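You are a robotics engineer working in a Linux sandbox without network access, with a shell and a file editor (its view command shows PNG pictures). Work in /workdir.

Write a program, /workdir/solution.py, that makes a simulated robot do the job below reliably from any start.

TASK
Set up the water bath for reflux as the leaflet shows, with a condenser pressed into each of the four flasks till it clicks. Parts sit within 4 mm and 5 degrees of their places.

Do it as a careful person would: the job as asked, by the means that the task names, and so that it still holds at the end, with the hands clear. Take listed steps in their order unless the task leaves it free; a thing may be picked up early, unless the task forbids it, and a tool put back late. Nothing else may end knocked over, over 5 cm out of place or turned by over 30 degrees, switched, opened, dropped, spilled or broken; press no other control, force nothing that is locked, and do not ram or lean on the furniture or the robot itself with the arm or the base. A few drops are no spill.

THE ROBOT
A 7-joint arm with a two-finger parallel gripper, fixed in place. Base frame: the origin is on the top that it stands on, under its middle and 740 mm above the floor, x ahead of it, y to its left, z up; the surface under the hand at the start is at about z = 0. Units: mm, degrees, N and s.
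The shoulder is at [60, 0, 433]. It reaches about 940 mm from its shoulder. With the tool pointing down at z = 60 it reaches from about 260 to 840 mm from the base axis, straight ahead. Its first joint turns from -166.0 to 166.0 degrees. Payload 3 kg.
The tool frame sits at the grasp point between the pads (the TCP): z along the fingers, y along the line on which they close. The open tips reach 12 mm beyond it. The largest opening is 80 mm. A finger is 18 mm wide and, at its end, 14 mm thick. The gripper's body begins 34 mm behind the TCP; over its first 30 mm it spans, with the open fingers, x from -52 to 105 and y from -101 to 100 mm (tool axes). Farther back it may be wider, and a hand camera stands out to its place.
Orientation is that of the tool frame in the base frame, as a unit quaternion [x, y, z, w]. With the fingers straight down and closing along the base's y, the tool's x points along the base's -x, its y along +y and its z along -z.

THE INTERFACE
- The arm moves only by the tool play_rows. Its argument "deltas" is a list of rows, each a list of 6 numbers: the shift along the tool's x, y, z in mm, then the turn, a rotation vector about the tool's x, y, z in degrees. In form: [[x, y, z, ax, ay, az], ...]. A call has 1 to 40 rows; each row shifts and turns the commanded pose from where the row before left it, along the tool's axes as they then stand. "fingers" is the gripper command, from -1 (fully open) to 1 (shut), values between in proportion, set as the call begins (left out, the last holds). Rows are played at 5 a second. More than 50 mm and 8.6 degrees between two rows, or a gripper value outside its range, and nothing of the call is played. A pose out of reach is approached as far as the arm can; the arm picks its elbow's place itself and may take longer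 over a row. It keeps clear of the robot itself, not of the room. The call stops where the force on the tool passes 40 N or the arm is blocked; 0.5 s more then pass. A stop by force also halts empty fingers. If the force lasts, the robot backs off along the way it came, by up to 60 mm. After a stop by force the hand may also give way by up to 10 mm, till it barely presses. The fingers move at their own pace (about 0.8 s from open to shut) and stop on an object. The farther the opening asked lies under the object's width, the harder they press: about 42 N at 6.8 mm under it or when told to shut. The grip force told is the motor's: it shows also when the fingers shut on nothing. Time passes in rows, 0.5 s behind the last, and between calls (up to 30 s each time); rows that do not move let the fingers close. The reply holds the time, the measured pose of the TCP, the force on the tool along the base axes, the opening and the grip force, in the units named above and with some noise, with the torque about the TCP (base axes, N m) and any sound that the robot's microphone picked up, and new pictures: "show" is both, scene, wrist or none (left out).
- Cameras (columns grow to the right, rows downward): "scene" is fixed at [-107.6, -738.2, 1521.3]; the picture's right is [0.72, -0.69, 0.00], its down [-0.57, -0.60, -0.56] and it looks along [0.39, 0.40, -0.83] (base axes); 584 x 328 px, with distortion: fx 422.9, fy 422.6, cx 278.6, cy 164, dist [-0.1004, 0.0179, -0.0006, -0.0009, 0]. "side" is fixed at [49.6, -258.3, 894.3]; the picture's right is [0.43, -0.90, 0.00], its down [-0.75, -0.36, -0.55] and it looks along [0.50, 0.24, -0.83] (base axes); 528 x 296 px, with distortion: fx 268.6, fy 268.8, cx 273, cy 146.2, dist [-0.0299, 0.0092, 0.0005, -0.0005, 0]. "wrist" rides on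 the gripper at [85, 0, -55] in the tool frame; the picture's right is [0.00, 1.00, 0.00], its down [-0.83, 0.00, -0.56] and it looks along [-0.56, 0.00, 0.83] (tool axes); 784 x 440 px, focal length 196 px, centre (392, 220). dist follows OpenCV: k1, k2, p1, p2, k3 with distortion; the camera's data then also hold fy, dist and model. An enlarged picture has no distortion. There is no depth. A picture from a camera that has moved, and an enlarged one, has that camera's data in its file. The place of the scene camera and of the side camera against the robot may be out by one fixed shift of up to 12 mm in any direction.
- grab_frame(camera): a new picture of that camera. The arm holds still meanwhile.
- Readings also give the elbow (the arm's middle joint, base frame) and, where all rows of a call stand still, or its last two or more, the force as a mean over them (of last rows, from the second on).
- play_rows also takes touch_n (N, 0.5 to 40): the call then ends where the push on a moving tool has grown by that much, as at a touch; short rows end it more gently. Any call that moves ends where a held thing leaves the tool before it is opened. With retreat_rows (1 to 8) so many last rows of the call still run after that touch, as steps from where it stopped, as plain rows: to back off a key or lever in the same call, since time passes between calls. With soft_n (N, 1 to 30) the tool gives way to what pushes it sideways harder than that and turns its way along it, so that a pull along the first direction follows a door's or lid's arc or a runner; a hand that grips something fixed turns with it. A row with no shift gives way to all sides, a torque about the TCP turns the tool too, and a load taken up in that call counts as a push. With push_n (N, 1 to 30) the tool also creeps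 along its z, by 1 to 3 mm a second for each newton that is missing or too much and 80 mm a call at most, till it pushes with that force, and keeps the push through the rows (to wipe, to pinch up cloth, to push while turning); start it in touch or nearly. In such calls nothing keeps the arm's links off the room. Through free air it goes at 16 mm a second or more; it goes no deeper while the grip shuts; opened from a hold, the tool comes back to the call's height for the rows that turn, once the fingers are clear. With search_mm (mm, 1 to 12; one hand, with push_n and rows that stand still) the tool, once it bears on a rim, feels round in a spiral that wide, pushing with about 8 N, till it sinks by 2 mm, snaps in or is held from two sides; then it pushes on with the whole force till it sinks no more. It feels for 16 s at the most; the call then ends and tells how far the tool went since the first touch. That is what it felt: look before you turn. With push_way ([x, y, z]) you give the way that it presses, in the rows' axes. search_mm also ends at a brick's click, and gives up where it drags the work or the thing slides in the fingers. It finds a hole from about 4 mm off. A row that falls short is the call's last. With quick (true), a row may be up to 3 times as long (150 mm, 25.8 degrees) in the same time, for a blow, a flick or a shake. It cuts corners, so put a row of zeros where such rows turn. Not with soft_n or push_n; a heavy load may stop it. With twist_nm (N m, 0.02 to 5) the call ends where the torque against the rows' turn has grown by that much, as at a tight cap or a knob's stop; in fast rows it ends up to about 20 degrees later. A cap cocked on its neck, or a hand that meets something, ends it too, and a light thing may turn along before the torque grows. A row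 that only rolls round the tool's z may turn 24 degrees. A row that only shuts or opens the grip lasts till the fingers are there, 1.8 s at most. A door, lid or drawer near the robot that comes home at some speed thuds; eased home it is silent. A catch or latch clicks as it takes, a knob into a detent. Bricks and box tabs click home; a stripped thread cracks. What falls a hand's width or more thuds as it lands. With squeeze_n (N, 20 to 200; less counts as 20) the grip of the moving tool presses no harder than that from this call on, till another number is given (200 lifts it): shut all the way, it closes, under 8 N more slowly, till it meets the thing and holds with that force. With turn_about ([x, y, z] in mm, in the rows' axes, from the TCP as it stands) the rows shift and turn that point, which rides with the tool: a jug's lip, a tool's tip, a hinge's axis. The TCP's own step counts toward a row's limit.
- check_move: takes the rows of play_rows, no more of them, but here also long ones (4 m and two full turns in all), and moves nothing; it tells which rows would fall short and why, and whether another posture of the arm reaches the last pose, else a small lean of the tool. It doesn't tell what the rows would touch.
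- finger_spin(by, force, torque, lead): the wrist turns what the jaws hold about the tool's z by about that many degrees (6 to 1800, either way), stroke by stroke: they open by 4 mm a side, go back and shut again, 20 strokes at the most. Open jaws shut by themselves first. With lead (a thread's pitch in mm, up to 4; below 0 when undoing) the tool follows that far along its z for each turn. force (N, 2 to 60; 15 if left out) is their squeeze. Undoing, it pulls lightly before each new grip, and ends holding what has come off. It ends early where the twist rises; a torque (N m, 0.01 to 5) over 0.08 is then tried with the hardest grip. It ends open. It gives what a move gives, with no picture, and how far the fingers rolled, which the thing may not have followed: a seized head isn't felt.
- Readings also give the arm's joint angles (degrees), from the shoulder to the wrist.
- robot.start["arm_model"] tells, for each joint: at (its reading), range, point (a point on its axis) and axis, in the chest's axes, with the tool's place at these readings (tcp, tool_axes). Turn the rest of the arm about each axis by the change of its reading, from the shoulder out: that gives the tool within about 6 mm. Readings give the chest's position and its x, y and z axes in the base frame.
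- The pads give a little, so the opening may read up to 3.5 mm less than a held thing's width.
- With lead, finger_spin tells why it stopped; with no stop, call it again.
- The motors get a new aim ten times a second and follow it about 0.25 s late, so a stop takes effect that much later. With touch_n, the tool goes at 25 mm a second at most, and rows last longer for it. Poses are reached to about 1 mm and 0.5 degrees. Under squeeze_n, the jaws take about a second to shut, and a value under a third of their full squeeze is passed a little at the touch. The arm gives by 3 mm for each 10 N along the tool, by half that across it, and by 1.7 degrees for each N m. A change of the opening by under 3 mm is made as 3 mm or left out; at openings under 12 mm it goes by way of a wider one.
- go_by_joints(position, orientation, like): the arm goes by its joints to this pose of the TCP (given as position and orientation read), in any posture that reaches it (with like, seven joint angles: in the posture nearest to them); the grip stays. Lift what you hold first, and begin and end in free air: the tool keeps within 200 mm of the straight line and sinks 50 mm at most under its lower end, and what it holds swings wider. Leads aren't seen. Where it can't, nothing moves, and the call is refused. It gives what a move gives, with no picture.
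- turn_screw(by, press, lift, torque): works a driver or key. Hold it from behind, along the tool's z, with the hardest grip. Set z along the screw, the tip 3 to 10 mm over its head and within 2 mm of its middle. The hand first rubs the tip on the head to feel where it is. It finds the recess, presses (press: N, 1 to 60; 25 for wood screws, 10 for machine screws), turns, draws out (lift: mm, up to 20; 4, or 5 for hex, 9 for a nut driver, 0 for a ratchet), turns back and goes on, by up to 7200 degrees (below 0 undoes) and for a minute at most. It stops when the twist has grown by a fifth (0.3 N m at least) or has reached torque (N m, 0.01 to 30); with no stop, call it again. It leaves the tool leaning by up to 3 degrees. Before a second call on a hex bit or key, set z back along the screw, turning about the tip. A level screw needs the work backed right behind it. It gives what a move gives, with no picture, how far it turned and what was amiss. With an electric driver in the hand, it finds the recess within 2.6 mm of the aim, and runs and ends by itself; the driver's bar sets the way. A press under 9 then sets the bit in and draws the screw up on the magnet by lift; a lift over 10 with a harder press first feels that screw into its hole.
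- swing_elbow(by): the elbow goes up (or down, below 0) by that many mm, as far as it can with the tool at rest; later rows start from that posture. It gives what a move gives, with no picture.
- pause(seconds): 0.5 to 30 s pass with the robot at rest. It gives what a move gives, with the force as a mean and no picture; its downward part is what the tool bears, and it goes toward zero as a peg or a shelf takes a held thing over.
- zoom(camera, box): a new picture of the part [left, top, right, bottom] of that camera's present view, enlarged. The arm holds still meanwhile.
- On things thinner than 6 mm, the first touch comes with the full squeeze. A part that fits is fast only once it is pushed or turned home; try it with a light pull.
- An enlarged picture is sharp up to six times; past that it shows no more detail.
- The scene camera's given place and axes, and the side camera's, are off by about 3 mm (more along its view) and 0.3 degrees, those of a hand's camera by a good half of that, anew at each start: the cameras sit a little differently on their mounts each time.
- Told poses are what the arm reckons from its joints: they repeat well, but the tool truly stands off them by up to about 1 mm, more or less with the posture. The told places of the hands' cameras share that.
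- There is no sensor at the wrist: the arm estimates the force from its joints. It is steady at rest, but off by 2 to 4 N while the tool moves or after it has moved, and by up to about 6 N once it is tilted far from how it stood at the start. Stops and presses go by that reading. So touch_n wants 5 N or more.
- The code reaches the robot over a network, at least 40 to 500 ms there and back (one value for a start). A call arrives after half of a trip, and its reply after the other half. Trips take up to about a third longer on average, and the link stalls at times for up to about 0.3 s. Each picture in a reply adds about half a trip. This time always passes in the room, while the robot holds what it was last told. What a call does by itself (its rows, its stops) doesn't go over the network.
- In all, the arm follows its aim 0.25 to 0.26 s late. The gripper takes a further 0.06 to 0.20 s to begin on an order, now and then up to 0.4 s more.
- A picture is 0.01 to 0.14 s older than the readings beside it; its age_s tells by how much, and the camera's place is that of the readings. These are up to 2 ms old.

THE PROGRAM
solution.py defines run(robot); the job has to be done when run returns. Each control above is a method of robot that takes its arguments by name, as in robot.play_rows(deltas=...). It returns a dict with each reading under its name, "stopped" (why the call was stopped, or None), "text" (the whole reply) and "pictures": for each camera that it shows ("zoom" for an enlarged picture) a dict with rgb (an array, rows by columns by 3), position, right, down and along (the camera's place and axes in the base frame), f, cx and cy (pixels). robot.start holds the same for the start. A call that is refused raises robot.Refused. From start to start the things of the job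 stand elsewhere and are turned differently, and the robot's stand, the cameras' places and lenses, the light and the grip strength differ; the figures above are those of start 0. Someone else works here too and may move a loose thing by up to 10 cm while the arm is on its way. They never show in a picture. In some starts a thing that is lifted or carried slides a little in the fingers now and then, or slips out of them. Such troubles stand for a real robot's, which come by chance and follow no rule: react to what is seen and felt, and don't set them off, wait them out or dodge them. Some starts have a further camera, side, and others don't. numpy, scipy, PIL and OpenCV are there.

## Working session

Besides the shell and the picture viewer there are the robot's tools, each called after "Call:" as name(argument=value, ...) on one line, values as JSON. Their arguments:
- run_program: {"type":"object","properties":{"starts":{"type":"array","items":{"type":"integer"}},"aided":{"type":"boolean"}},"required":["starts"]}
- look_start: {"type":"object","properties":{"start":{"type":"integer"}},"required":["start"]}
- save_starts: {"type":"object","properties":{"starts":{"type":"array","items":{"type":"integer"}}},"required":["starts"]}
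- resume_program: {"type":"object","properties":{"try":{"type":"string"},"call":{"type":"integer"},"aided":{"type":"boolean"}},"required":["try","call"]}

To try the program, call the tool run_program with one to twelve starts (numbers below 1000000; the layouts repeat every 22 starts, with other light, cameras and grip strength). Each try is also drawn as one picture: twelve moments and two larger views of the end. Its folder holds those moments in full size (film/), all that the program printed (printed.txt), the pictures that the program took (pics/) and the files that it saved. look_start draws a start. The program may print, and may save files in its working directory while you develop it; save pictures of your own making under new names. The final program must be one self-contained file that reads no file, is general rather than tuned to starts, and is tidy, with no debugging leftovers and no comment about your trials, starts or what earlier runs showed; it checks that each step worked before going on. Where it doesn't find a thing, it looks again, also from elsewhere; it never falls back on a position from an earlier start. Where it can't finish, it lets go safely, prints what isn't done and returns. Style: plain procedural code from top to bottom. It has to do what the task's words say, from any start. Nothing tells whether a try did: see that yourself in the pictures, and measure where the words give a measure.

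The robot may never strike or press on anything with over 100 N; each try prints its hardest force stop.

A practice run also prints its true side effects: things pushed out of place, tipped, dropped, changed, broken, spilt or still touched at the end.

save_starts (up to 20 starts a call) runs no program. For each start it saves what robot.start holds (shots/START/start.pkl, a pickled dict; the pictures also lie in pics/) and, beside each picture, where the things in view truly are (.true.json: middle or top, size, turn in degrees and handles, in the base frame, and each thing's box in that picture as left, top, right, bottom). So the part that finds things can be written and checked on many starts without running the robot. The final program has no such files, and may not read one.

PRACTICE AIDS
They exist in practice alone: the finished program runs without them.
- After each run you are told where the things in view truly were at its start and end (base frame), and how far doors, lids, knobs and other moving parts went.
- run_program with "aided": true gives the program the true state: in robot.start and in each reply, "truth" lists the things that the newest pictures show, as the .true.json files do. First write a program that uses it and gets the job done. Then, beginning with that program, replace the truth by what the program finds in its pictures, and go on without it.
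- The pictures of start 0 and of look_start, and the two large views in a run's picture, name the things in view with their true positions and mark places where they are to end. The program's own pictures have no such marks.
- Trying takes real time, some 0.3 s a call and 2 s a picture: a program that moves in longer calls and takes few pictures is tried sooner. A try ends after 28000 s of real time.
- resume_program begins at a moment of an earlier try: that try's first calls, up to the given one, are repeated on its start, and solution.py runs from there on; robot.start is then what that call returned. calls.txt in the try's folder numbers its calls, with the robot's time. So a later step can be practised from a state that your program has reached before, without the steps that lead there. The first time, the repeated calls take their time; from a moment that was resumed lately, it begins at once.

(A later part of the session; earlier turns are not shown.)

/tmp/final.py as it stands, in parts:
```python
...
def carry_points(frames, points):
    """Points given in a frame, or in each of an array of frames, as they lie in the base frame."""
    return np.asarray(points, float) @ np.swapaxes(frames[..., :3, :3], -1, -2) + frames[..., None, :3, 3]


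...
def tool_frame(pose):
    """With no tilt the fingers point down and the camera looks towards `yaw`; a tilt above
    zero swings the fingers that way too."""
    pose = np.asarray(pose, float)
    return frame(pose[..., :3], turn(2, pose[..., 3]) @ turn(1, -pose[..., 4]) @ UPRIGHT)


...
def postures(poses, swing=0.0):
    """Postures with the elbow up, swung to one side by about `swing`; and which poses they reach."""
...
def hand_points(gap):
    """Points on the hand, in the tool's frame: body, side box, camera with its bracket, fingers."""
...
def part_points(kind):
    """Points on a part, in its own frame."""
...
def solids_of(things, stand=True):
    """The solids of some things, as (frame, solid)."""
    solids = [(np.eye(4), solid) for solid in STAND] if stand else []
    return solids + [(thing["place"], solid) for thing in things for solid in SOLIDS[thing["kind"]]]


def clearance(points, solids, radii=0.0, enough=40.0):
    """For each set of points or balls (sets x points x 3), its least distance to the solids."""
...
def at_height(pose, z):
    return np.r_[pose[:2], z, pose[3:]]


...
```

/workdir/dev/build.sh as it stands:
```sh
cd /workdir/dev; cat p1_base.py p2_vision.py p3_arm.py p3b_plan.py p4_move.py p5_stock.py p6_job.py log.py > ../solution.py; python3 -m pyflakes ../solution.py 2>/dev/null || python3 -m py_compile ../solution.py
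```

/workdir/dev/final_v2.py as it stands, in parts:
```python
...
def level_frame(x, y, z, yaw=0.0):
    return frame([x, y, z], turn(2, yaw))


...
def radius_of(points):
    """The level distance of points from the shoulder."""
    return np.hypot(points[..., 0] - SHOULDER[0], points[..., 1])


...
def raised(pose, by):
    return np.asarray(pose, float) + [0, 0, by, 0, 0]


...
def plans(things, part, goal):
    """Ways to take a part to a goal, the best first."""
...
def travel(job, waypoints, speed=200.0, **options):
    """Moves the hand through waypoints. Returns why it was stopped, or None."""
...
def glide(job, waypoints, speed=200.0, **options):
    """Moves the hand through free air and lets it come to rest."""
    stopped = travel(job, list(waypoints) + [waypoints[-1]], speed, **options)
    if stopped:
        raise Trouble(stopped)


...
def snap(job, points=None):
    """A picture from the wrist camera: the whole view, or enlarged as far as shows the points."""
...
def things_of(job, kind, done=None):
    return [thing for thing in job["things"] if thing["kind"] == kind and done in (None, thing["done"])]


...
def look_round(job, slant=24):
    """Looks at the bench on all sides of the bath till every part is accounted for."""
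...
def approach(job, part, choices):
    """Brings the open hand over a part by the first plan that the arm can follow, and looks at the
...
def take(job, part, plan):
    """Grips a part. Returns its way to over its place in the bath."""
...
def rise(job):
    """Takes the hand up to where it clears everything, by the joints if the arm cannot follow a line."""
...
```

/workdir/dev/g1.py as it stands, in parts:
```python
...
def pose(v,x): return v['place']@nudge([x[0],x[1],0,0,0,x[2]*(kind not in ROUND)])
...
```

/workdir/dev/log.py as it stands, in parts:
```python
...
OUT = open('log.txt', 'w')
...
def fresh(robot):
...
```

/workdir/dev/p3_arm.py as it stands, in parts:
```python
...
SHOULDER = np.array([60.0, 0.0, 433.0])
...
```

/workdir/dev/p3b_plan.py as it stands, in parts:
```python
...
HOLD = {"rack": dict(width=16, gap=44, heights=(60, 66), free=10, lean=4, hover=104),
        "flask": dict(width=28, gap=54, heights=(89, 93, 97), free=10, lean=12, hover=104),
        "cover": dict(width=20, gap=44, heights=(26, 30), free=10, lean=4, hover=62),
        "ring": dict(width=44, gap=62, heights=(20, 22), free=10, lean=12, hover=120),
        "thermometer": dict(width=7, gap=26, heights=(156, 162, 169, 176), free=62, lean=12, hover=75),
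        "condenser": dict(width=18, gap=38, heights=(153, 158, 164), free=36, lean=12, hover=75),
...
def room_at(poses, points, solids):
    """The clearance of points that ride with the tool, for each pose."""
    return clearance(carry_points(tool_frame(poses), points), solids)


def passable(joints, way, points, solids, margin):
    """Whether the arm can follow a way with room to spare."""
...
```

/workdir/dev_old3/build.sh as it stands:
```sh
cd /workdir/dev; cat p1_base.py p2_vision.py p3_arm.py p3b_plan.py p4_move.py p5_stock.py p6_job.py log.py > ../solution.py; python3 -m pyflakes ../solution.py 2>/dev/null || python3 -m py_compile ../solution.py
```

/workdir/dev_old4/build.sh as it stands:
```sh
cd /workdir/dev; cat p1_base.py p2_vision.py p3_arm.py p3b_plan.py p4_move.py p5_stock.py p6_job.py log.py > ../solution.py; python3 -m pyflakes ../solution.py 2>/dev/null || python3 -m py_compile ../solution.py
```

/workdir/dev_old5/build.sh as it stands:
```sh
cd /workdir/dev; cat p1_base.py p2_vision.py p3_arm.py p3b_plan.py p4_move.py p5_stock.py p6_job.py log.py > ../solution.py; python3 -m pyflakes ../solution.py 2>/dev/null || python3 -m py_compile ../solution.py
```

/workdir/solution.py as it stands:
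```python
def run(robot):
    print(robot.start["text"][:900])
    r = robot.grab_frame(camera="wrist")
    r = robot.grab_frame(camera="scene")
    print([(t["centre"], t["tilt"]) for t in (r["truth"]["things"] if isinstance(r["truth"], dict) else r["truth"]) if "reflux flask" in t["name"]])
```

```bash
cd /workdir && cp dev/final_v2.py solution.py && for s in 118 120; do echo == $s; awk '{printf "%s:%.0f:%s ", $1,$2,substr($4,1,2)}' runs/033_start$s/calls.txt | fold -w 4000; echo; done | cut -c1-4000 | head -8
```

```text
== 118
1:1:pl 2:3:go 3:4:pa 4:4:gr 5:7:go 6:8:pa 7:8:zo 8:10:pl 9:10:zo 10:12:pl 11:15:go 12:16:pa 13:16:zo 14:19:go 15:20:pa 16:20:zo 17:21:pl 18:21:zo 19:23:pl 20:30:go 21:31:pa 22:31:zo 23:39:go 24:40:pa 25:40:zo 26:45:go 27:46:pa 28:46:zo 29:51:go 30:52:pa 31:52:zo 32:56:go 33:57:pa 34:58:zo 35:61:go 36:62:pa 37:62:zo 38:67:go 39:68:pa 40:68:zo 41:79:go 42:79:ch 43:81:pl 44:81:zo 45:83:pl 46:85:pl 47:86:pl 48:87:pl 49:88:pl 50:89:pl 51:90:pl 52:92:pl 53:92:zo 54:99:pl 55:100:pl 56:100:zo 57:106:pl 58:107:pl 59:115:pl 60:115:zo 61:123:pl 62:125:pl 63:126:pl 64:128:pl 65:128:zo 66:132:pl 67:133:go 68:134:pa 69:134:zo 70:139:go 71:139:ch 72:141:pl 73:141:zo 74:142:pl 75:145:pl 76:146:pl 77:147:pl 78:148:pl 79:150:pl 80:150:zo 81:152:pl 82:152:zo 83:153:zo 84:156:pl 85:157:pl 86:158:pl 87:160:pl 88:161:pl 89:162:pl 90:162:zo 91:165:pl 92:167:go 93:168:pa 94:168:zo 95:173:go 96:173:ch 97:175:pl 98:175:zo 99:177:pl 100:179:pl 101:180:pl 102:181:pl 103:182:pl 104:184:pl 105:184:zo 106:188:pl 107:188:zo 108:189:zo 109:192:pl 110:192:pl 111:194:pl 112:196:pl 113:197:pl 114:198:pl 115:198:zo 116:201:pl 117:204:go 118:206:pa 119:206:zo 120:212:go 121:212:ch 122:214:pl 123:214:zo 124:217:pl 125:218:go 126:219:pa 127:219:zo 128:225:go 129:225:ch 130:227:pl 131:227:zo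 132:228:pl 133:231:pl 134:232:pl 135:233:pl 136:234:pl 137:236:pl 138:236:zo 139:242:pl 140:243:pl 141:243:zo 142:244:zo 143:246:pl 144:247:pl 145:249:pl 146:250:pl 147:251:pl 148:252:pl 149:252:zo 150:256:pl 151:260:go 152:261:pa 153:261:zo 154:277:go 155:278:ch 156:279:pl 157:279:zo 158:281:pl 159:283:pl 160:284:pl 161:285:pl 162:287:pl 163:289:pl 164:289:zo 165:294:pl 166:296:pl 167:296:zo 168:297:zo 169:299:pl 170:300:pl 171:302:pl 172:303:pl 173:308:pl 174:310:pl 175:313:pl 176:313:zo 177:322:pl 178:322:zo 179:325:pl 180:326:pl 181:327:pl 182:329:pl 183:330:pl 184:331:pl 185:333:pl 186:335:pl 187:338:go 188:339:pa 189:339:zo 190:346:go 191:346:ch 192:348:pl 193:348:zo 194:349:pl 195:352:pl 196:353:pl 197:354:pl 198:355:pl 199:357:pl 200:357:zo 201:362:pl 202:363:pl 203:363:zo 204:364:zo 205:367:pl 206:368:pl 207:370:pl 208:371:pl 209:372:pl 210:374:pl 211:374:zo 212:377:pl 213:382:go 214:384:pa 215:384:zo 216:403:go 217:403:ch 218:405:pl 219:405:zo 220:407:pl 221:409:pl 222:410:pl 223:412:pl 224:414:pl 225:416:pl 226:416:zo 227:419:pl 228:420:pl 229:420:zo 230:422:pl 231:423:pl 232:431:pl 233:431:zo 234:436:pl 235:437:pl 236:439:pl 237:439:zo 238:442:pl 239:443:go 240:444:pa 241:444:zo 242:456:go 243:456:ch 244:459:pl 245:459:zo 246:460:pl 247:463:pl 248:464:pl 249:465:pl 250:466:pl 251:468:pl 252:468:zo 253:472:pl 254:472:zo 255:473:zo 256:473:zo 257:475:pl 258:476:pl 259:478:pl 260:480:pl 261:481:pl 262:482:pl 263:484:pl 264:485:pl 265:485:zo 266:488:pl 267:490:go 268:491:pa 269:491:zo 270:494:go 271:494:ch 272:496:pl 273:496:zo 274:498:pl 275:500:pl 276:502:pl 277:503:pl 278:504:pl 279:505:pl 280:505:zo 281:509:pl 282:509:zo 283:510:zo 284:510:zo 285:512:pl 286:514:pl 287:515:pl 288:517:pl 289:519:pl 290:520:pl 291:521:pl 292:521:zo 293:524:pl 294:525:go 295:526:pa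 296:526:zo 297:530:go 298:530:ch 299:532:pl 300:532:zo 301:534:pl 302:536:pl 303:538:pl 304:538:pl 305:540:pl 306:542:pl 307:542:zo 308:545:pl 309:545:zo 310:546:zo 311:546:zo 312:549:pl 313:550:pl 314:551:pl 315:553:pl 316:555:pl 317:556:pl 318:557:pl 319:559:pl 320:559:zo 321:561:pl 322:563:go 323:564:pa 324:564:zo 325:568:go 326:568:ch 327:571:pl 328:571:zo 329:572:pl 330:574:pl 331:576:pl 332:577:pl 333:578:pl 334:580:pl 335:580:zo 336:584:pl 337:584:zo 338:584:zo 339:584:zo 340:587:pl 341:588:pl 342:589:pl 343:591:pl 344:593:pl 345:594:pl 346:596:pl 347:596:zo 348:599:pl 349:602:go 350:603:pa 351:603:zo 352:607:go 353:607:ch 354:609:pl 355:609:zo 356:611:pl 357:613:pl 358:614:pl 359:615:pl 360:618:pl 361:619:pl 362:620:pl 363:622:pl 364:622:zo 365:625:pl 366:627:pl 367:627:zo 368:628:pl 369:629:pl 370:631:pl 371:634:pl 372:636:pl 373:637:pl 374:638:pl 375:638:zo 376:640:pl 377:642:go 378:643:pa 379:643:zo 
380:649:go 381:649:ch 382:650:pl 383:650:zo 384:652:pl 385:654:pl 386:655:pl 387:656:pl 388:658:pl 389:660:pl 390:660:zo 391:663:pl 392:664:pl 393:664:zo 394:666:zo 395:668:pl 396:668:pl 397:670:pl 398:671:pl 399:673:pl 400:674:pl 401:675:pl 402:676:pl 403:677:pl 404:678:pl 405:679:pl 406:681:pl 407:682:pl 408:683:pl 409:683:zo 410:685:pl 411:687:go 412:688:pa 413:688:zo 414:691:go 415:691:ch 416:693:pl 417:693:zo 418:694:pl 419:696:pl 420:698:pl 421:698:pl 422:700:pl 423:701:pl 424:701:zo 425:705:pl 426:705:zo 427:706:zo 428:708:pl 429:709:pl 430:711:pl 431:712:pl 432:714:pl 433:715:pl 434:716:pl 435:717:pl 436:718:pl 437:719:pl 438:720:pl 439:722:pl 440:723:pl 441:725:pl 442:725:zo 443:726:pl 444:729:go 445:730:pa 446:730:zo 447:734:go 448:734:ch 449:735:pl 450:735:zo 451:737:pl 452:739:pl 453:740:pl 454:741:pl 455:743:pl 456:746:pl 457:746:zo 458:750:pl 459:752:pl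 460:752:zo 461:753:zo 462:755:pl 463:756:pl 464:757:pl 465:759:pl 466:760:pl 467:761:pl 468:762:pl 469:763:pl 470:764:pl 471:766:pl 472:767:pl 473:768:pl 474:770:pl 475:770:zo 476:772:pl 477:773:go 478:774:pa 479:774:zo 480:778:go 481:778:ch 482:780:pl 483:780:zo 484:781:pl 485:784:pl 486:784:pl 487:785:pl 488:787:pl 489:790:pl 490:790:zo 491:794:pl 492:796:pl 493:796:zo 494:797:zo 495:799:pl 496:800:pl 497:802:pl 498:803:pl 499:804:pl 500:805:pl 501:806:pl 502:807:pl 503:808:pl 504:809:pl 505:811:pl 506:812:pl 507:813:pl 508:815:pl 509:815:zo 510:817:pl 
== 120
1:1:pl 2:3:go 3:4:pa 4:4:gr 5:6:go 6:7:pa 7:8:zo 8:9:pl 9:9:zo 10:11:pl 11:14:go 12:15:pa 13:15:zo 14:18:go 15:19:pa 16:19:zo 17:21:pl 18:21:zo 19:22:pl 20:29:go 21:30:pa 22:30:zo 23:38:go 24:39:pa 25:39:zo 26:44:go 27:45:pa 28:45:zo 29:49:go 30:50:pa 31:50:zo 32:55:go 33:56:pa 34:56:zo 35:66:go 36:66:ch 37:69:pl 38:69:zo 39:71:pl 40:73:pl 41:74:pl 42:75:pl 43:76:pl 44:77:pl 45:78:pl 46:80:pl 47:81:pl 48:82:pl 49:82:zo 50:89:pl 51:90:pl 52:90:zo 53:96:pl 54:97:pl 55:105:pl 56:105:zo 57:114:pl 58:116:pl 59:117:pl 60:118:pl 61:118:zo 62:122:pl 63:124:go 64:125:pa 65:125:zo 66:130:go 67:130:ch 68:132:pl 69:132:zo 70:134:pl 71:136:pl 72:137:pl 73:138:pl 74:140:pl 75:141:pl 76:141:zo 77:144:pl 78:144:zo 79:145:zo 80:148:pl 81:149:pl 82:150:pl 83:152:pl 84:153:pl 85:155:pl 86:155:zo 87:158:pl 88:160:go 89:161:pa 90:161:zo 91:167:go 92:168:ch 93:170:pl 94:170:zo 95:171:pl 96:174:pl 97:175:pl 98:176:pl 99:177:pl 100:178:pl 101:180:pl 102:181:pl 103:183:pl 104:186:go 105:187:pa 106:188:zo 107:193:go 108:193:ch 109:196:pl 110:196:zo 111:197:pl 112:199:pl 113:200:pl 114:202:pl 115:203:pl 116:204:pl 117:204:zo 118:209:pl 119:209:zo 120:210:zo 121:212:pl 122:213:pl 123:215:pl 124:216:pl 125:217:pl 126:219:pl 127:219:zo 128:222:pl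 129:225:go 130:226:pa 131:227:zo 132:232:go 133:233:pa 134:233:zo 135:237:go 136:238:pa 137:238:zo 138:243:go 139:244:pa 140:244:zo 141:247:go 142:248:pa 143:248:zo 144:253:go 145:254:pa 146:254:zo 147:258:go 148:259:pa 149:259:zo 150:265:go 151:266:pa 152:266:zo 153:272:go 154:273:pa 155:273:zo 156:280:go 157:281:pa 158:281:zo 159:289:go 160:289:ch 161:291:pl 162:291:zo 163:292:pl 164:295:pl 165:297:pl 166:298:pl 167:300:pl 168:302:pl 169:303:zo 170:304:pl 171:310:pl 172:311:pl 173:311:zo 174:312:zo 175:314:pl 176:315:pl 177:317:pl 178:318:pl 179:319:pl 180:321:pl 181:321:zo 182:324:pl 183:328:go 184:329:pa 185:329:zo 186:334:go 187:335:pa 188:335:zo 189:339:go 190:340:pa 191:340:zo 192:345:go 193:346:pa 194:346:zo 195:350:go 196:351:pa 197:351:zo 198:356:go 199:357:pa 200:358:zo 201:362:go 202:363:pa 203:363:zo 204:368:go 205:369:pa 206:369:zo 207:376:go 208:377:pa 209:377:zo 210:383:go 211:384:pa 212:384:zo 213:402:go 214:403:pa 215:403:zo 216:439:go 217:439:ch 218:442:pl 219:442:zo 220:443:pl 221:446:pl 222:447:pl 223:448:pl 224:449:pl 225:450:pl 226:452:pl 227:454:pl 228:456:pl 229:457:pl 230:458:pl 231:460:pl 232:461:pl 233:462:pl 234:464:pl 235:467:pl 236:468:go 237:470:pa 238:470:zo 239:484:go 240:485:pa 241:485:zo 242:517:go 243:517:ch 244:519:pl 245:519:zo 246:521:pl 247:523:pl 248:524:pl 249:525:pl 250:527:pl 251:529:pl 252:536:pl 253:538:pl 254:539:pl 255:540:pl 256:542:pl 257:543:pl 258:544:pl 259:545:pl 260:548:pl 261:550:go 262:552:pa 263:552:zo 264:556:go 265:556:ch 266:558:pl 267:558:zo 268:561:pl 269:563:pl 270:564:pl 271:565:pl 272:566:pl 273:568:pl 274:569:pl 275:570:pl 276:572:pl 277:574:go 278:575:pa 279:575:zo 280:579:go 281:580:pa 282:580:zo 283:585:go 284:586:pa 285:586:zo 286:589:go 287:590:pa 288:590:zo 289:594:go 290:595:pa 291:595:zo 292:598:go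 293:599:pa 294:599:zo 295:603:go 296:604:pa 297:604:zo 298:608:go 299:610:pa 300:610:zo 301:614:go 302:615:pa 303:615:zo 304:620:go 305:621:pa 306:621:zo 307:626:go 308:627:pa 309:627:zo 310:641:go 311:642:pa 312:642:zo 313:674:go 314:674:ch 315:676:pl 316:676:zo 317:678:pl 318:680:pl 319:682:pl 320:682:pl 321:684:pl 322:686:pl 323:690:pl 324:691:pl 325:693:pl 326:694:pl 327:696:pl 328:697:pl 329:698:pl 330:699:pl 331:702:pl 332:703:go 333:704:pa 334:704:zo 335:718:go 336:719:pa 337:719:zo 338:746:go 339:746:ch 340:748:pl 341:748:zo 342:750:pl 343:752:pl 344:754:pl 345:755:pl 346:756:pl 347:757:pl 348:764:pl 349:766:pl 350:767:pl 351:768:pl 352:770:pl 353:771:pl 354:772:pl 355:775:pl 356:777:go 357:778:pa 358:778:zo 359:782:go 360:782:ch 361:784:pl 362:784:zo 363:786:pl 364:788:pl 365:789:pl 366:790:pl 367:792:pl 368:794:pl 369:794:zo 370:797:pl 371:798:pl 372:798:zo 373:799:zo 374:802:pl 375:802:pl 376:804:pl 377:805:pl 378:806:pl 379:808:pl 38
0:808:zo 381:811:pl 382:813:go 383:814:pa 384:814:zo 385:832:go 386:832:ch 387:834:pl 388:834:zo 389:836:pl 390:838:pl 391:839:pl 392:840:pl 393:841:pl 394:844:pl 395:844:zo 396:848:pl 397:849:pl 398:849:zo 399:851:pl 400:852:pl 401:860:pl 402:860:zo 403:865:pl 404:866:pl 405:868:pl 406:868:zo 407:870:pl 408:872:go 409:873:pa 410:873:zo 411:878:go 412:878:ch 413:881:pl 414:881:zo 415:882:pl 416:885:pl 417:886:pl 418:887:pl 419:888:pl 420:890:pl 421:890:zo 422:893:pl 423:893:zo 424:894:zo 425:894:zo 426:896:pl 427:897:pl 428:899:pl 429:901:pl 430:902:pl 431:903:pl 432:904:pl 433:906:pl 434:906:zo 435:908:pl 436:911:go 437:912:pa 438:912:zo 439:916:go 440:916:ch 441:919:pl 442:919:zo 443:920:pl 444:923:pl 445:924:pl 446:925:pl 447:926:pl 448:928:pl 449:928:zo 450:931:pl 451:931:zo 452:932:zo 453:932:zo 454:934:pl 455:935:pl 456:937:pl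 457:939:pl 458:940:pl 459:942:pl 460:943:pl 461:944:pl 462:944:zo 463:947:pl 464:949:go 465:950:pa 466:950:zo 467:958:go 468:958:ch 469:961:pl 470:961:zo 471:962:pl 472:965:pl 473:966:pl 474:968:pl 475:969:pl 476:971:pl 477:971:zo 478:974:pl 479:974:zo 480:975:zo 481:975:zo 482:978:pl 483:979:pl 484:980:pl 485:982:pl 486:984:pl 487:985:pl 488:986:pl 489:986:zo 490:989:pl 491:992:go 492:993:pa 493:993:zo 494:996:go 495:996:ch 496:998:pl 497:998:zo 498:1000:pl 499:1002:pl 500:1004:pl 501:1005:pl 502:1006:pl 503:1008:pl 504:1008:zo 505:1012:pl 506:1012:zo 507:1013:zo 508:1013:zo 509:1015:pl 510:1016:pl 511:1018:pl 512:1020:pl 513:1021:pl 514:1023:pl 515:1024:pl 516:1024:zo 517:1027:pl 518:1031:go 519:1032:pa 520:1032:zo 521:1038:go 522:1038:ch 523:1040:pl 524:1040:zo 525:1042:pl 526:1044:pl 527:1045:pl 528:1046:pl 529:1048:pl 530:1050:pl 531:1050:zo 532:1057:pl 533:1059:pl 534:1059:zo 535:1060:pl 536:1061:pl 537:1063:pl 538:1066:pl 539:1068:pl 540:1069:pl 541:1070:pl 542:1070:zo 543:1072:pl 544:1074:go 545:1076:pa 546:1076:zo 547:1078:go 548:1078:ch 549:1080:pl 550:1080:zo 551:1081:pl 552:1084:pl 553:1085:pl 554:1086:pl 555:1088:pl 556:1088:pl 557:1089:zo 558:1092:pl 559:1092:zo 560:1093:zo 561:1095:pl 562:1096:pl 563:1097:pl 564:1099:pl 565:1100:pl 566:1101:pl 567:1102:pl 568:1103:pl 569:1104:pl 570:1105:pl 571:1106:pl 572:1108:pl 573:1109:pl 574:1111:pl 575:1111:zo 576:1113:pl 577:1115:go 578:1116:pa 579:1116:zo 580:1120:go 581:1120:ch 582:1122:pl 583:1122:zo 584:1123:pl 585:1125:pl 586:1126:pl 587:1127:pl 588:1129:pl 589:1130:pl 590:1130:zo 591:1134:pl 592:1134:zo 593:1135:zo 594:1136:pl 595:1138:pl 596:1139:pl 597:1140:pl 598:1142:pl 599:1143:pl 600:1144:pl 601:1145:pl 602:1146:pl 603:1147:pl 604:1148:pl 605:1150:pl 606:1151:pl 607:1152:pl 608:1152:zo 609:1154:pl 610:1156:go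 611:1157:pa 612:1158:zo 613:1160:go 614:1160:ch 615:1162:pl 616:1162:zo 617:1164:pl 618:1166:pl 619:1167:pl 620:1168:pl 621:1170:pl 622:1172:pl 623:1173:pl 624:1174:pl 625:1175:pl 626:1176:pl 627:1176:zo 628:1181:pl 629:1183:pl 630:1183:zo 631:1184:zo 632:1186:pl 633:1186:pl 634:1188:pl 635:1189:pl 636:1191:pl 637:1192:pl 638:1193:pl 639:1194:pl 640:1195:pl 641:1196:pl 642:1197:pl 643:1198:pl 644:1200:pl 645:1201:pl 646:1201:zo 647:1203:pl 648:1206:go 649:1207:pa 650:1207:zo 651:1210:go 652:1210:ch 653:1212:pl 654:1212:zo 655:1214:pl 656:1216:pl 657:1217:pl 658:1218:pl 659:1220:pl 660:1222:pl 661:1223:pl 662:1224:pl 663:1224:zo 664:1229:pl 665:1231:pl 666:1231:zo 667:1232:zo 668:1234:pl 669:1234:pl 670:1236:pl 671:1237:pl 672:1239:pl 673:1240:pl 674:1241:pl 675:1242:pl 676:1243:pl 677:1244:pl 678:1246:pl 679:1247:pl 680:1249:pl 681:1249:zo 682:1250:pl 
```

View /workdir/runs/033_start120/film.png

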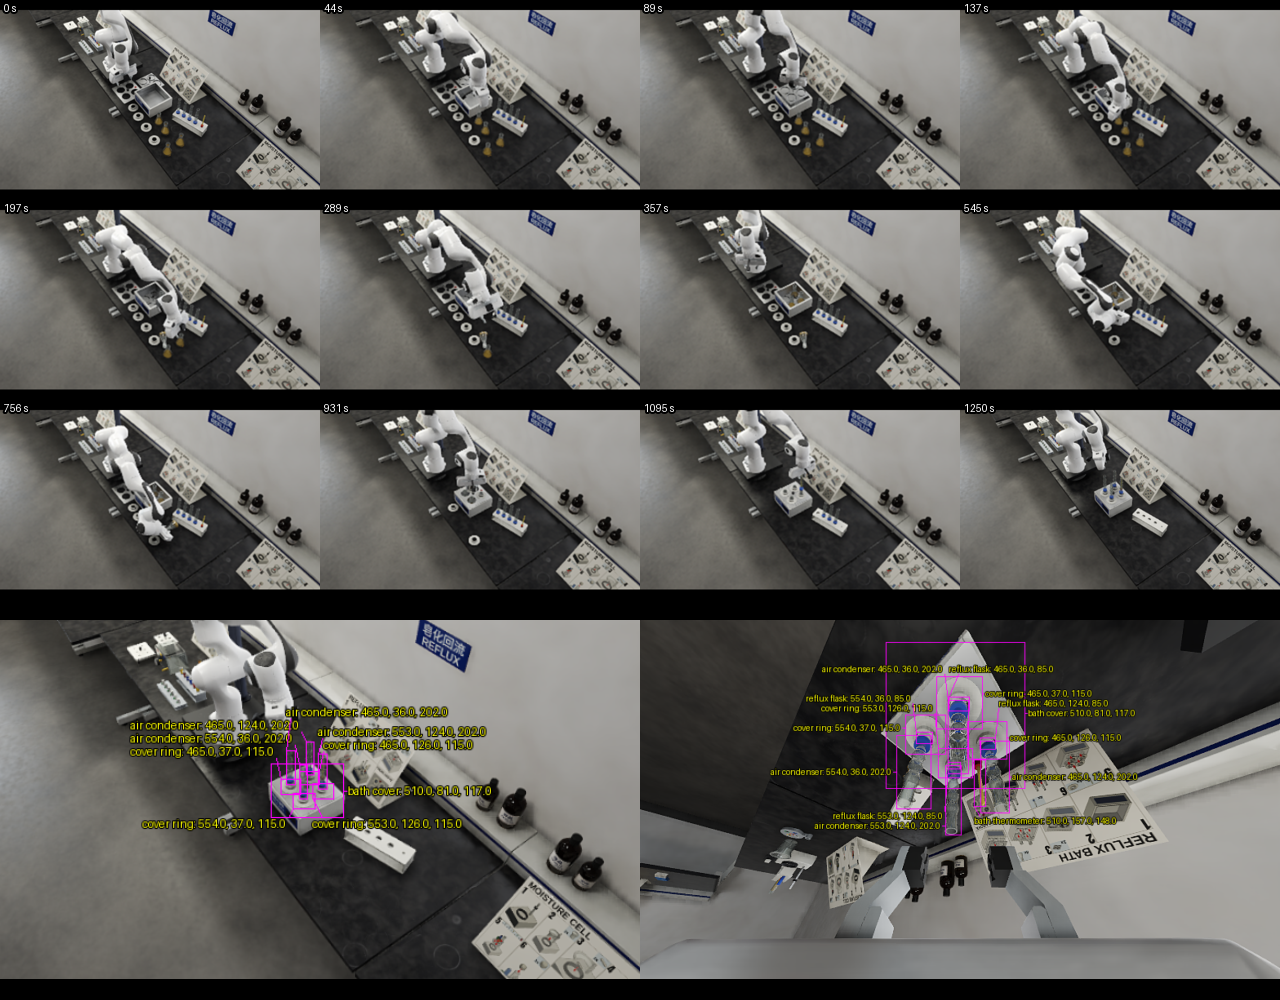

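```bash
cd /workdir && ls runs/033_start118/pics | grep png | sed -n '28,52p' | tr '\n' ' '; cat dev/mont.py; sed -n '160,188p' runs/033_start118/calls.txt | tr '\n' ';'
```

```text
116_zoom.png 120_zoom.png 128_zoom.png 131_zoom.png 132_zoom.png 140_zoom.png 144_zoom.png 149_zoom.png 153_zoom.png 158_zoom.png 165_zoom.png 169_zoom.png 170_zoom.png 177_zoom.png 182_zoom.png 187_zoom.png 194_zoom.png 198_zoom.png 199_zoom.png 208_zoom.png 210_zoom.png 222_zoom.png 227_zoom.png 234_zoom.png 237_zoom.png import sys,cv2,glob,numpy as np
# usage: mont.py out cols width rot files...
out,cols,w,rot=sys.argv[1],int(sys.argv[2]),int(sys.argv[3]),int(sys.argv[4])
ims=[]
for f in sys.argv[5:]:
    i=cv2.imread(f)
    if rot: i=cv2.rotate(i,cv2.ROTATE_180)
    i=cv2.resize(i,(w,int(w*440/784)),interpolation=cv2.INTER_AREA if w<i.shape[1] else cv2.INTER_CUBIC)
    cv2.putText(i,f.split('/')[-1][:-4],(3,12),0,0.45,(0,255,255),1)
    ims.append(i)
while len(ims)%cols: ims.append(ims[0]*0)
cv2.imwrite(out,np.vstack([np.hstack(ims[i:i+cols]) for i in range(0,len(ims),cols)]))
160 284.3 s play_rows;161 285.2 s play_rows;162 287.0 s play_rows;163 289.2 s play_rows;164 289.2 s zoom;165 294.4 s play_rows;166 295.9 s play_rows;167 296.0 s zoom;168 297.1 s zoom;169 298.9 s play_rows;170 299.9 s play_rows;171 301.5 s play_rows;172 302.8 s play_rows;173 307.6 s play_rows;174 310.0 s play_rows;175 312.7 s play_rows;176 312.8 s zoom;177 322.2 s play_rows;178 322.3 s zoom;179 324.7 s play_rows;180 325.7 s play_rows;181 327.2 s play_rows;182 328.6 s play_rows;183 330.5 s play_rows;184 331.4 s play_rows;185 333.0 s play_rows;186 334.9 s play_rows;187 338.3 s go_by_joints;188 339.3 s pause;
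```

```bash
cd /workdir && python3 - <<'E'
import glob,os
calls=[int(l.split()[0]) for l in open('runs/033_start118/calls.txt') if l.split()[3] in('zoom','grab_frame')]
f=sorted(glob.glob('runs/033_start118/pics/*.png'))
print([os.path.basename(x) for x in f[:6]], len(f), len(calls))
f=[x for x in f if not os.path.basename(x).startswith('000')]
m=dict(zip(calls,f))
sel=[m[c] for c in (153,157,164,167,168,176,178,189,193)]
print(sel)
os.system('rm -f v/z.png; python3 dev/mont.py v/z.png 3 420 0 '+' '.join(sel))
E
```

```text
['000_scene.png', '000_side.png', '000_wrist.png', '004_wrist.png', '008_zoom.png', '010_zoom.png'] 117 114
['runs/033_start118/pics/182_zoom.png', 'runs/033_start118/pics/187_zoom.png', 'runs/033_start118/pics/194_zoom.png', 'runs/033_start118/pics/198_zoom.png', 'runs/033_start118/pics/199_zoom.png', 'runs/033_start118/pics/208_zoom.png', 'runs/033_start118/pics/210_zoom.png', 'runs/033_start118/pics/222_zoom.png', 'runs/033_start118/pics/227_zoom.png']
```

View /workdir/v/z.png

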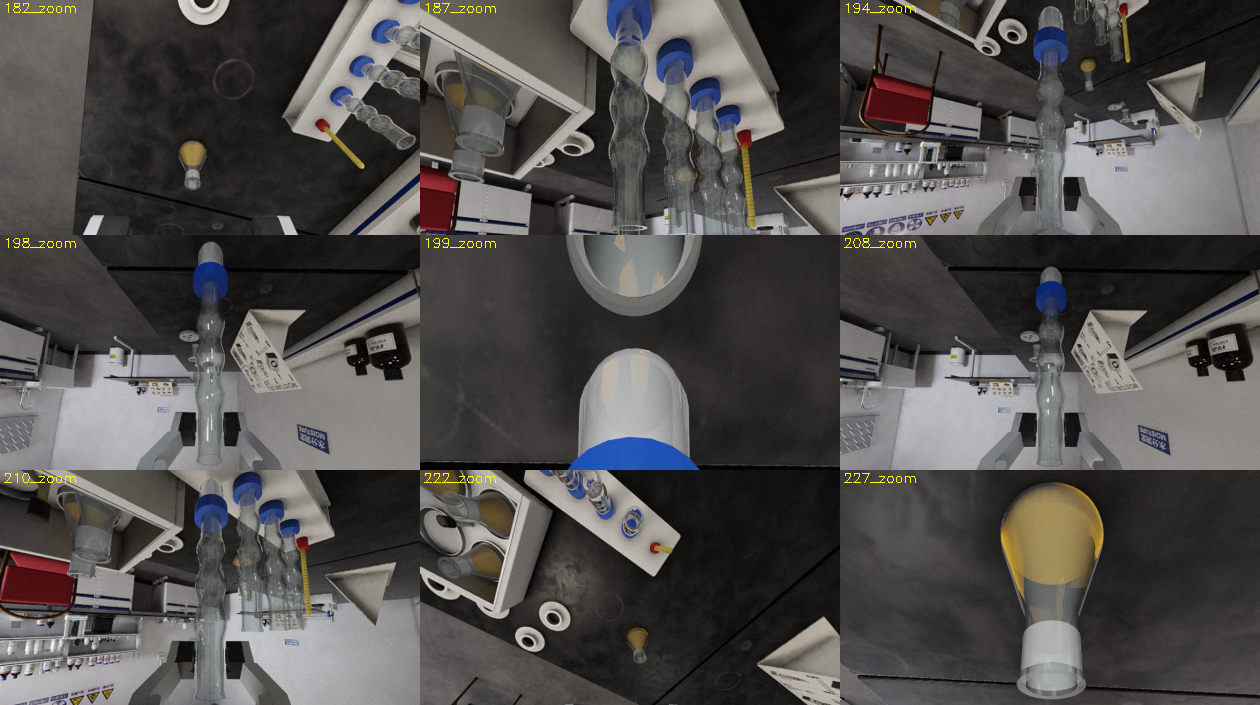

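```bash
cd /workdir && cp -r dev dev_old6
sh dev/build.sh && cat >> solution.py <<'E'
def MODE(robot):
    job = fresh(robot)
    look_round(job)
    rng = np.random.default_rng()
    out = []
    for part in sorted(things_of(job, "flask"), key=lambda p: radius_of(p["place"][:3, 3])):
        try:
            rise(job)
            plan = approach(job, part, plans(job["things"], part, job["bath"] @ level_frame(44, 44, 30)))
            way = take(job, part, plan)
            glide(job, way[:3], 40)
            up = raised(way[2], rng.uniform(50, 110))
            glide(job, [up], 130)
            travel(job, [raised(up, 10), raised(up, 20), raised(up, 30)], 130, fingers=-1)
            travel(job, [job["pose"]] * 8)
            job["things"] = [t for t in job["things"] if t is not part]
            rise(job)
            snap(job)
            truth = job["robot"].truth
            truth = truth["things"] if isinstance(truth, dict) else truth
            out.append((part["place"][:2, 3].round().tolist(), round(up[2]), [(t["centre"], t["yaw"], t["tilt"]) for t in truth if t["name"] == "reflux flask"]))
            print(out[-1], file=OUT, flush=True)
        except Trouble as e:
            print("T", e, file=OUT, flush=True)
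E
```

```text
(no output)
```

Call:
run_program(starts=[2,3,7,11], aided=true)

```text
start 2: the program ran to its end; ended at 133 s after 85 calls; force stops 0; side effects: reflux flask3 broken; picture: runs/035_start2/film.png
truly, at the start (base frame, mm): flask rack middle [308.0, 192.0, 36.0], turned 0.0 degrees; bath cover middle [267.0, -39.0, 18.0], turned 6.0 degrees; reflux flask middle [695.0, 24.0, 55.0], turned -179.0 degrees; cover ring middle [447.0, -116.0, 12.0], turned -178.0 degrees; reflux flask middle [782.0, 34.0, 55.0], turned 166.0 degrees; cover ring middle [565.0, -100.0, 12.0], turned -177.0 degrees; reflux flask middle [928.0, 15.0, 55.0], turned -177.0 degrees; cover ring middle [676.0, -85.0, 12.0], turned -160.0 degrees; reflux flask middle [923.0, -109.0, 55.0], turned 168.0 degrees; cover ring middle [813.0, -104.0, 12.0], turned -164.0 degrees; bath thermometer middle [886.0, 230.0, 101.0], turned -161.0 degrees; air condenser middle [692.0, 162.0, 124.0], turned -161.0 degrees; air condenser middle [739.0, 178.0, 124.0], turned -161.0 degrees; air condenser middle [787.0, 195.0, 124.0], turned -161.0 degrees; air condenser middle [834.0, 211.0, 124.0], turned -161.0 degrees; leaflet middle [475.0, 415.0, 133.0], turned -2.0 degrees
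truly, at the end (base frame, mm): flask rack middle [308.0, 192.0, 36.0], turned 0.0 degrees; bath cover middle [267.0, -39.0, 18.0], turned 6.0 degrees; reflux flask middle [695.0, 27.0, 55.0], turned -179.0 degrees; cover ring middle [447.0, -116.0, 12.0], turned -178.0 degrees; reflux flask middle [780.0, 31.0, 55.0], turned 166.0 degrees; cover ring middle [565.0, -100.0, 12.0], turned -177.0 degrees; reflux flask middle [928.0, 15.0, 55.0], turned -177.0 degrees; cover ring middle [676.0, -85.0, 12.0], turned -160.0 degrees; reflux flask middle [-8383.0, -9946.0, -60745.0], turned 156.0 degrees; cover ring middle [813.0, -104.0, 12.0], turned -164.0 degrees; bath thermometer middle [886.0, 230.0, 101.0], turned -161.0 degrees; air condenser middle [692.0, 162.0, 124.0], turned -161.0 degrees; air condenser middle [739.0, 178.0, 124.0], turned -161.0 degrees; air condenser middle [787.0, 195.0, 124.0], turned -161.0 degrees; air condenser middle [834.0, 211.0, 124.0], turned -161.0 degrees

start 3: the program ran to its end; ended at 132 s after 82 calls; force stops 0; side effects: none; picture: runs/035_start3/film.png
truly, at the start (base frame, mm): flask rack middle [257.0, 181.0, 36.0], turned -8.0 degrees; bath cover middle [259.0, -41.0, 18.0], turned -3.0 degrees; reflux flask middle [691.0, 66.0, 55.0], turned -155.0 degrees; cover ring middle [439.0, -84.0, 12.0], turned 156.0 degrees; reflux flask middle [795.0, 18.0, 55.0], turned -164.0 degrees; cover ring middle [562.0, -108.0, 12.0], turned -165.0 degrees; reflux flask middle [887.0, 39.0, 55.0], turned -179.0 degrees; cover ring middle [676.0, -67.0, 12.0], turned -169.0 degrees; reflux flask middle [921.0, -84.0, 55.0], turned -165.0 degrees; cover ring middle [804.0, -107.0, 12.0], turned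 -177.0 degrees; bath thermometer middle [932.0, 166.0, 101.0], turned 177.0 degrees; air condenser middle [727.0, 176.0, 124.0], turned 177.0 degrees; air condenser middle [777.0, 174.0, 124.0], turned 177.0 degrees; air condenser middle [827.0, 171.0, 124.0], turned 177.0 degrees; air condenser middle [877.0, 169.0, 124.0], turned 177.0 degrees; leaflet middle [456.0, 398.0, 133.0], turned -1.0 degrees
truly, at the end (base frame, mm): flask rack middle [257.0, 181.0, 36.0], turned -8.0 degrees; bath cover middle [259.0, -41.0, 18.0], turned -3.0 degrees; reflux flask middle [689.0, 65.0, 55.0], turned -156.0 degrees; cover ring middle [439.0, -84.0, 12.0], turned 156.0 degrees; reflux flask middle [795.0, 36.0, 55.0], turned -164.0 degrees; cover ring middle [562.0, -108.0, 12.0], turned -165.0 degrees; reflux flask middle [887.0, 40.0, 55.0], turned -179.0 degrees; cover ring middle [676.0, -67.0, 12.0], turned -169.0 degrees; reflux flask middle [921.0, -84.0, 55.0], turned -164.0 degrees; cover ring middle [804.0, -107.0, 12.0], turned -177.0 degrees; bath thermometer middle [932.0, 166.0, 101.0], turned 177.0 degrees; air condenser middle [727.0, 176.0, 124.0], turned 177.0 degrees; air condenser middle [777.0, 174.0, 124.0], turned 177.0 degrees; air condenser middle [827.0, 171.0, 124.0], turned 177.0 degrees; air condenser middle [877.0, 169.0, 124.0], turned 177.0 degrees

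start 7: the program ran to its end; ended at 129 s after 82 calls; force stops 0; side effects: none; picture: runs/035_start7/film.png
truly, at the start (base frame, mm): flask rack middle [239.0, 192.0, 36.0], turned 7.0 degrees; bath cover middle [264.0, -59.0, 18.0], turned 2.0 degrees; reflux flask middle [677.0, 38.0, 55.0], turned 165.0 degrees; cover ring middle [454.0, -94.0, 12.0], turned 172.0 degrees; reflux flask middle [792.0, 16.0, 55.0], turned -179.0 degrees; cover ring middle [559.0, -115.0, 12.0], turned -178.0 degrees; reflux flask middle [922.0, 15.0, 55.0], turned 176.0 degrees; cover ring middle [680.0, -60.0, 12.0], turned 173.0 degrees; reflux flask middle [883.0, -109.0, 55.0], turned 157.0 degrees; cover ring middle [785.0, -83.0, 12.0], turned 179.0 degrees; bath thermometer middle [885.0, 181.0, 101.0], turned -172.0 degrees; air condenser middle [682.0, 153.0, 124.0], turned -172.0 degrees; air condenser middle [732.0, 159.0, 124.0], turned -172.0 degrees; air condenser middle [781.0, 166.0, 124.0], turned -172.0 degrees; air condenser middle [831.0, 173.0, 124.0], turned -172.0 degrees; leaflet middle [588.0, 379.0, 133.0], turned 3.0 degrees
truly, at the end (base frame, mm): flask rack middle [239.0, 192.0, 36.0], turned 7.0 degrees; bath cover middle [264.0, -59.0, 18.0], turned 2.0 degrees; reflux flask middle [674.0, 36.0, 55.0], turned 165.0 degrees; cover ring middle [454.0, -94.0, 12.0], turned 172.0 degrees; reflux flask middle [787.0, 26.0, 55.0], turned -179.0 degrees; cover ring middle [559.0, -115.0, 12.0], turned -178.0 degrees; reflux flask middle [923.0, 17.0, 55.0], turned 176.0 degrees; cover ring middle [680.0, -60.0, 12.0], turned 173.0 degrees; reflux flask middle [884.0, -108.0, 55.0], turned 157.0 degrees; cover ring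 middle [785.0, -83.0, 12.0], turned 179.0 degrees; bath thermometer middle [885.0, 181.0, 101.0], turned -172.0 degrees; air condenser middle [682.0, 153.0, 124.0], turned -172.0 degrees; air condenser middle [732.0, 159.0, 124.0], turned -172.0 degrees; air condenser middle [781.0, 166.0, 124.0], turned -172.0 degrees; air condenser middle [831.0, 173.0, 124.0], turned -172.0 degrees; condenser holder middle [786.0, 167.0, 31.0], turned 8.0 degrees

start 11: the program ran to its end; ended at 148 s after 81 calls; force stops 0; side effects: none; picture: runs/035_start11/film.png
truly, at the start (base frame, mm): flask rack middle [67.0, -824.0, 36.0], turned 94.0 degrees; bath cover middle [308.0, -787.0, 18.0], turned 92.0 degrees; reflux flask middle [162.0, -392.0, 55.0], turned -119.0 degrees; cover ring middle [320.0, -614.0, 12.0], turned -90.0 degrees; reflux flask middle [159.0, -269.0, 55.0], turned -84.0 degrees; cover ring middle [327.0, -498.0, 12.0], turned -86.0 degrees; reflux flask middle [225.0, -147.0, 55.0], turned -101.0 degrees; cover ring middle [360.0, -381.0, 12.0], turned -107.0 degrees; reflux flask middle [363.0, -181.0, 55.0], turned -92.0 degrees; cover ring middle [347.0, -269.0, 12.0], turned -90.0 degrees; bath thermometer middle [58.0, -192.0, 101.0], turned -89.0 degrees; air condenser middle [61.0, -397.0, 124.0], turned -89.0 degrees; air condenser middle [60.0, -347.0, 124.0], turned -89.0 degrees; air condenser middle [60.0, -297.0, 124.0], turned -89.0 degrees; air condenser middle [59.0, -247.0, 124.0], turned -89.0 degrees
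truly, at the end (base frame, mm): flask rack middle [67.0, -824.0, 36.0], turned 94.0 degrees; bath cover middle [308.0, -787.0, 18.0], turned 92.0 degrees; reflux flask middle [264.0, -358.0, 24.0], turned -62.0 degrees; cover ring middle [320.0, -614.0, 12.0], turned -90.0 degrees; reflux flask middle [158.0, -268.0, 55.0], turned -84.0 degrees; cover ring middle [327.0, -498.0, 12.0], turned -86.0 degrees; reflux flask middle [227.0, -149.0, 55.0], turned -101.0 degrees; cover ring middle [360.0, -381.0, 12.0], turned -107.0 degrees; reflux flask middle [362.0, -181.0, 55.0], turned -92.0 degrees; cover ring middle [347.0, -269.0, 12.0], turned -90.0 degrees; bath thermometer middle [58.0, -192.0, 101.0], turned -89.0 degrees; air condenser middle [61.0, -397.0, 124.0], turned -89.0 degrees; air condenser middle [60.0, -347.0, 124.0], turned -89.0 degrees; air condenser middle [60.0, -297.0, 124.0], turned -89.0 degrees; air condenser middle [59.0, -247.0, 124.0], turned -89.0 degrees; condenser holder middle [60.0, -292.0, 31.0], turned 91.0 degrees
```

```bash
cd /workdir && cat >> dev/p3b_plan.py <<'E'
# ---------------------------------------------------------------- planning a push
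# Points and directions on the bench are complex numbers here.

ROD = 11.0                                   # radius of a condenser's foot, which does the pushing
BALANCE = 35.0                               # height of a flask's centre of mass
# A fallen flask from above, as discs about its centre of mass. Its mouth is towards 1.
DISC_MIDDLES = np.array([-24 - 20j, -24, -24 + 20j, -3, 20, 40, 61])
DISC_RADII = np.array([11, 11, 11, 25, 18, 14, 15])


def distance_map(solids, centre, z):
    """The distances to some solids at a height round a point, as a function that also tells which way they grow."""
    ticks = np.arange(-300, 301, 2.0)
    x, y = np.meshgrid(centre.real + ticks, centre.imag + ticks, indexing="ij")
    room = clearance(np.c_[x.ravel(), y.ravel(), np.full(x.size, z)][:, None], solids, enough=125.0).reshape(x.shape)
    away = np.exp(1j * np.arctan2(*np.gradient(room)[::-1]))

    def look_up(points):
        cells = tuple(np.clip(np.rint(v / 2) + 150, 0, 300).astype(int)
                      for v in ((points - centre).real, (points - centre).imag))
        return room[cells], away[cells]

    return look_up


def give_way(centres, axes, feet, obstacles):
    """Slides and turns fallen flasks out of the way of a rod's feet and along what they meet.
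    Returns their centres and axes, and which of them are jammed."""
    for _ in range(8):
        arms = axes[..., None] * DISC_MIDDLES
        gaps = centres[..., None] + arms - feet[..., None]
        room, away = obstacles(centres[..., None] + arms)
        pushed = np.maximum(DISC_RADII + ROD - np.abs(gaps), 0)
        forces = pushed * np.exp(1j * np.angle(gaps)) + np.maximum(DISC_RADII - room, 0) * away
        centres = centres + 0.3 * forces.sum(-1)
        axes = axes * np.exp(0.3j * (arms.conj() * forces).imag.sum(-1) / 45 ** 2)
    return centres, axes, pushed.max(-1) > 2.5


def strokes(things, place, bath):
    """Pushes that leave a fallen flask's neck easier to get at, as (start, end), the best first."""
    solids = solids_of(things)[1:]
    centre, axis = complex(*(place @ [0, 0, BALANCE, 1])[:2]), np.exp(1j * np.angle(complex(*place[:2, 2])))
    low, tall = distance_map(solids, centre, 5.0), distance_map(solids, centre, 60.0)

    def merit(centres, axes):
        necks = centres + 55 * axes
        front = ((centres - complex(*bath[:2, 3])) / complex(*bath[:2, 1])).real
        return (tall(necks)[0] + np.minimum(low(necks)[0], 45) + np.minimum(front + 150, 0)
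                - np.maximum(np.abs(np.abs(necks - SHOULDER[0]) - 530) - 200, 0))

    ticks = np.arange(-120, 121, 10.0)
    starts = centre + (ticks[:, None] + 1j * ticks).ravel()
    gaps = (np.abs(starts[:, None] - centre - axis * DISC_MIDDLES) - DISC_RADII).min(1) - ROD
    starts = starts[(gaps > 5) & (gaps < 50) & (low(starts)[0] > ROD + 5)]
    ways, lengths = np.exp(1j * np.radians(np.arange(0, 360, 15))), np.arange(4, 200, 4)
    feet = starts[:, None] + np.array([-4j, 0, 4j])[:, None, None] * ways
    centres, axes, barred, gains = np.full(feet.shape, centre), np.full(feet.shape, axis), False, []
    for length in lengths:
        centres, axes, jammed = give_way(centres, axes, feet + length * ways, low)
        barred = barred | jammed[1] | (low(feet[1] + length * ways)[0] < ROD + 5)
        gains.append(np.where(barred, -np.inf, merit(centres, axes).mean(0) - merit(centre, axis) - 0.05 * length))
    gains = np.stack(gains, -1).reshape(len(starts), -1)
    ends = starts + (ways[:, None] * lengths).ravel()[gains.argmax(1)]
    return [(starts[i], ends[i]) for i in np.argsort(-gains.max(1)) if gains[i].max() > 3]


def push_way(things, place, bath, hold, pose, joints):
    """The hand's way from a high pose down, along a stroke and back, when it holds a condenser upright.
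    The condenser leans out as far as the stroke needs it to."""
    solids, flask = solids_of(things), [(place, solid) for solid in SOLIDS["flask"]]
    points = np.vstack([hand_points(HOLD["condenser"]["width"]), carry_points(hold, part_points("condenser"))])
    leans, yaws = (choice.ravel() for choice in np.meshgrid((0, 15, 30, 45), (0, 25, -25, 50, -50, 90, -90),
                                                            indexing="ij"))
    for stroke in strokes(things, place, bath):
        ahead = np.angle(stroke[0] - SHOULDER[0], deg=True)
        start, end = (np.c_[np.full((len(yaws), 2), (foot.real, foot.imag)), 9 + 0.18 * leans, ahead + yaws,
                            pose[4] + leans] for foot in stroke)
        for poses in (start, end):
            poses[:, :3] -= tool_frame(poses)[:, :3, :3] @ hold[:3, 3]
        fits = postures(start)[1] & (room_at(start, points, solids + flask) > 4) & (room_at(end, points, solids) > 4)
        for a, b in zip(start[fits][:4], end[fits]):
            way = [at_height(a, pose[2]), a, b, b + 8 * (a - b) / np.linalg.norm(a - b), at_height(b, pose[2]), pose]
            if passable(joints, [pose] + way, points, solids, 4):
                return way
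    return None


E
cat dev/q1.py | head -40; tail -c 300 dev/p3b_plan.py | cat -A | tail -5; grep -n "planning a push" -B4 dev/p3b_plan.py
```

```text
__name__='x'
exec(open('/workdir/dev/c1.py').read())
exec(open('/workdir/dev/p3_arm.py').read()); exec(open('/workdir/dev/p3b_plan.py').read())
BATH={1:(304,417,45),18:(304,417,45),4:(510,-119,0),20:(510,-119,0),14:(510,-19,0),15:(510,131,0),11:(170,-540,90),13:(170,-540,90),17:(290,-474,135)}
def world(n):
    T=truth(n); b=BATH.get(n,(510,81,0)); bath=level_frame(b[0],b[1],0,b[2])
    th=[{'kind':'bath','place':bath},{'kind':'leaflet','place':bath}]
    for k,q,yw in T:
        if k=='holder': continue
        th.append({'kind':k,'place':level_frame(q[0],q[1],{'condenser':36,'thermometer':10}.get(k,0),yw),'set':False})
        if k=='thermometer': th.append({'kind':'holder','place':level_frame(q[0],q[1],0,yw+180)@level_frame(-100,0,0)})
    return bath,th
for n in map(int,sys.argv[1:]) if 'q1' in sys.argv[0] else ():
    bath,th=world(n); out=f'{n}:'
    seats=sorted(SEATS,key=lambda s:-radius_of((bath@level_frame(*s,0))[:3,3]))
    for kind,goals in (('rack',[(0,0,26)]),('flask',[(*s,30) for s in seats]),('cover',[(0,0,99)]),('ring',[(*s,103.5) for s in seats]),('thermometer',[(*PORT,57)]),('condenser',[(*s,114) for s in seats])):
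        for g in goals:
            c=[t for t in th if t['kind']==kind and not t['set']]
            if not c: continue
            part=min(c,key=lambda t:abs(radius_of(t['place'][:3,3])-520)); goal=bath@level_frame(*g)
            t=time.time(); p=next(plans(th,part,goal),None); t=time.time()-t
            if p is None: out+=f' {kind[:2]}:NONE({t:.0f}s)'
            elif abs(p['grip'][1])>0 or t>4 or len(p['across'])>4: out+=f" {kind[:2]}:c{p['cost']:.0f} y{p['grip'][0]-bearing(p['start']):.0f} t{p['grip'][1]:.0f} h{p['grip'][2]:.0f}/{p['grip'][3]:.0f} z{p['across'][-2][2]:.0f}{'A' if len(p['across'])>4 else ''}{'D' if len(p['down'])>2 else ''}q{p['joints'][[1,2,4]].round().astype(int).tolist()}({t:.0f}s)"
            else: out+=' '+kind[:2]
            part['place']=goal; part['set']=True
    print(out,flush=True)
            if passable(joints, [pose] + way, points, solids, 4):$
                return way$
    return None$
$
$
251-        put = rate(kind, goal, end_grips, solids)[0] + 0.2 * np.abs(grips[:, 1])
252-        yield from filter(None, cheapest([(cost, goal, grip) for cost, grip in zip(put, end_grips)], 3))
253-
254-
255:# ---------------------------------------------------------------- planning a push
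```

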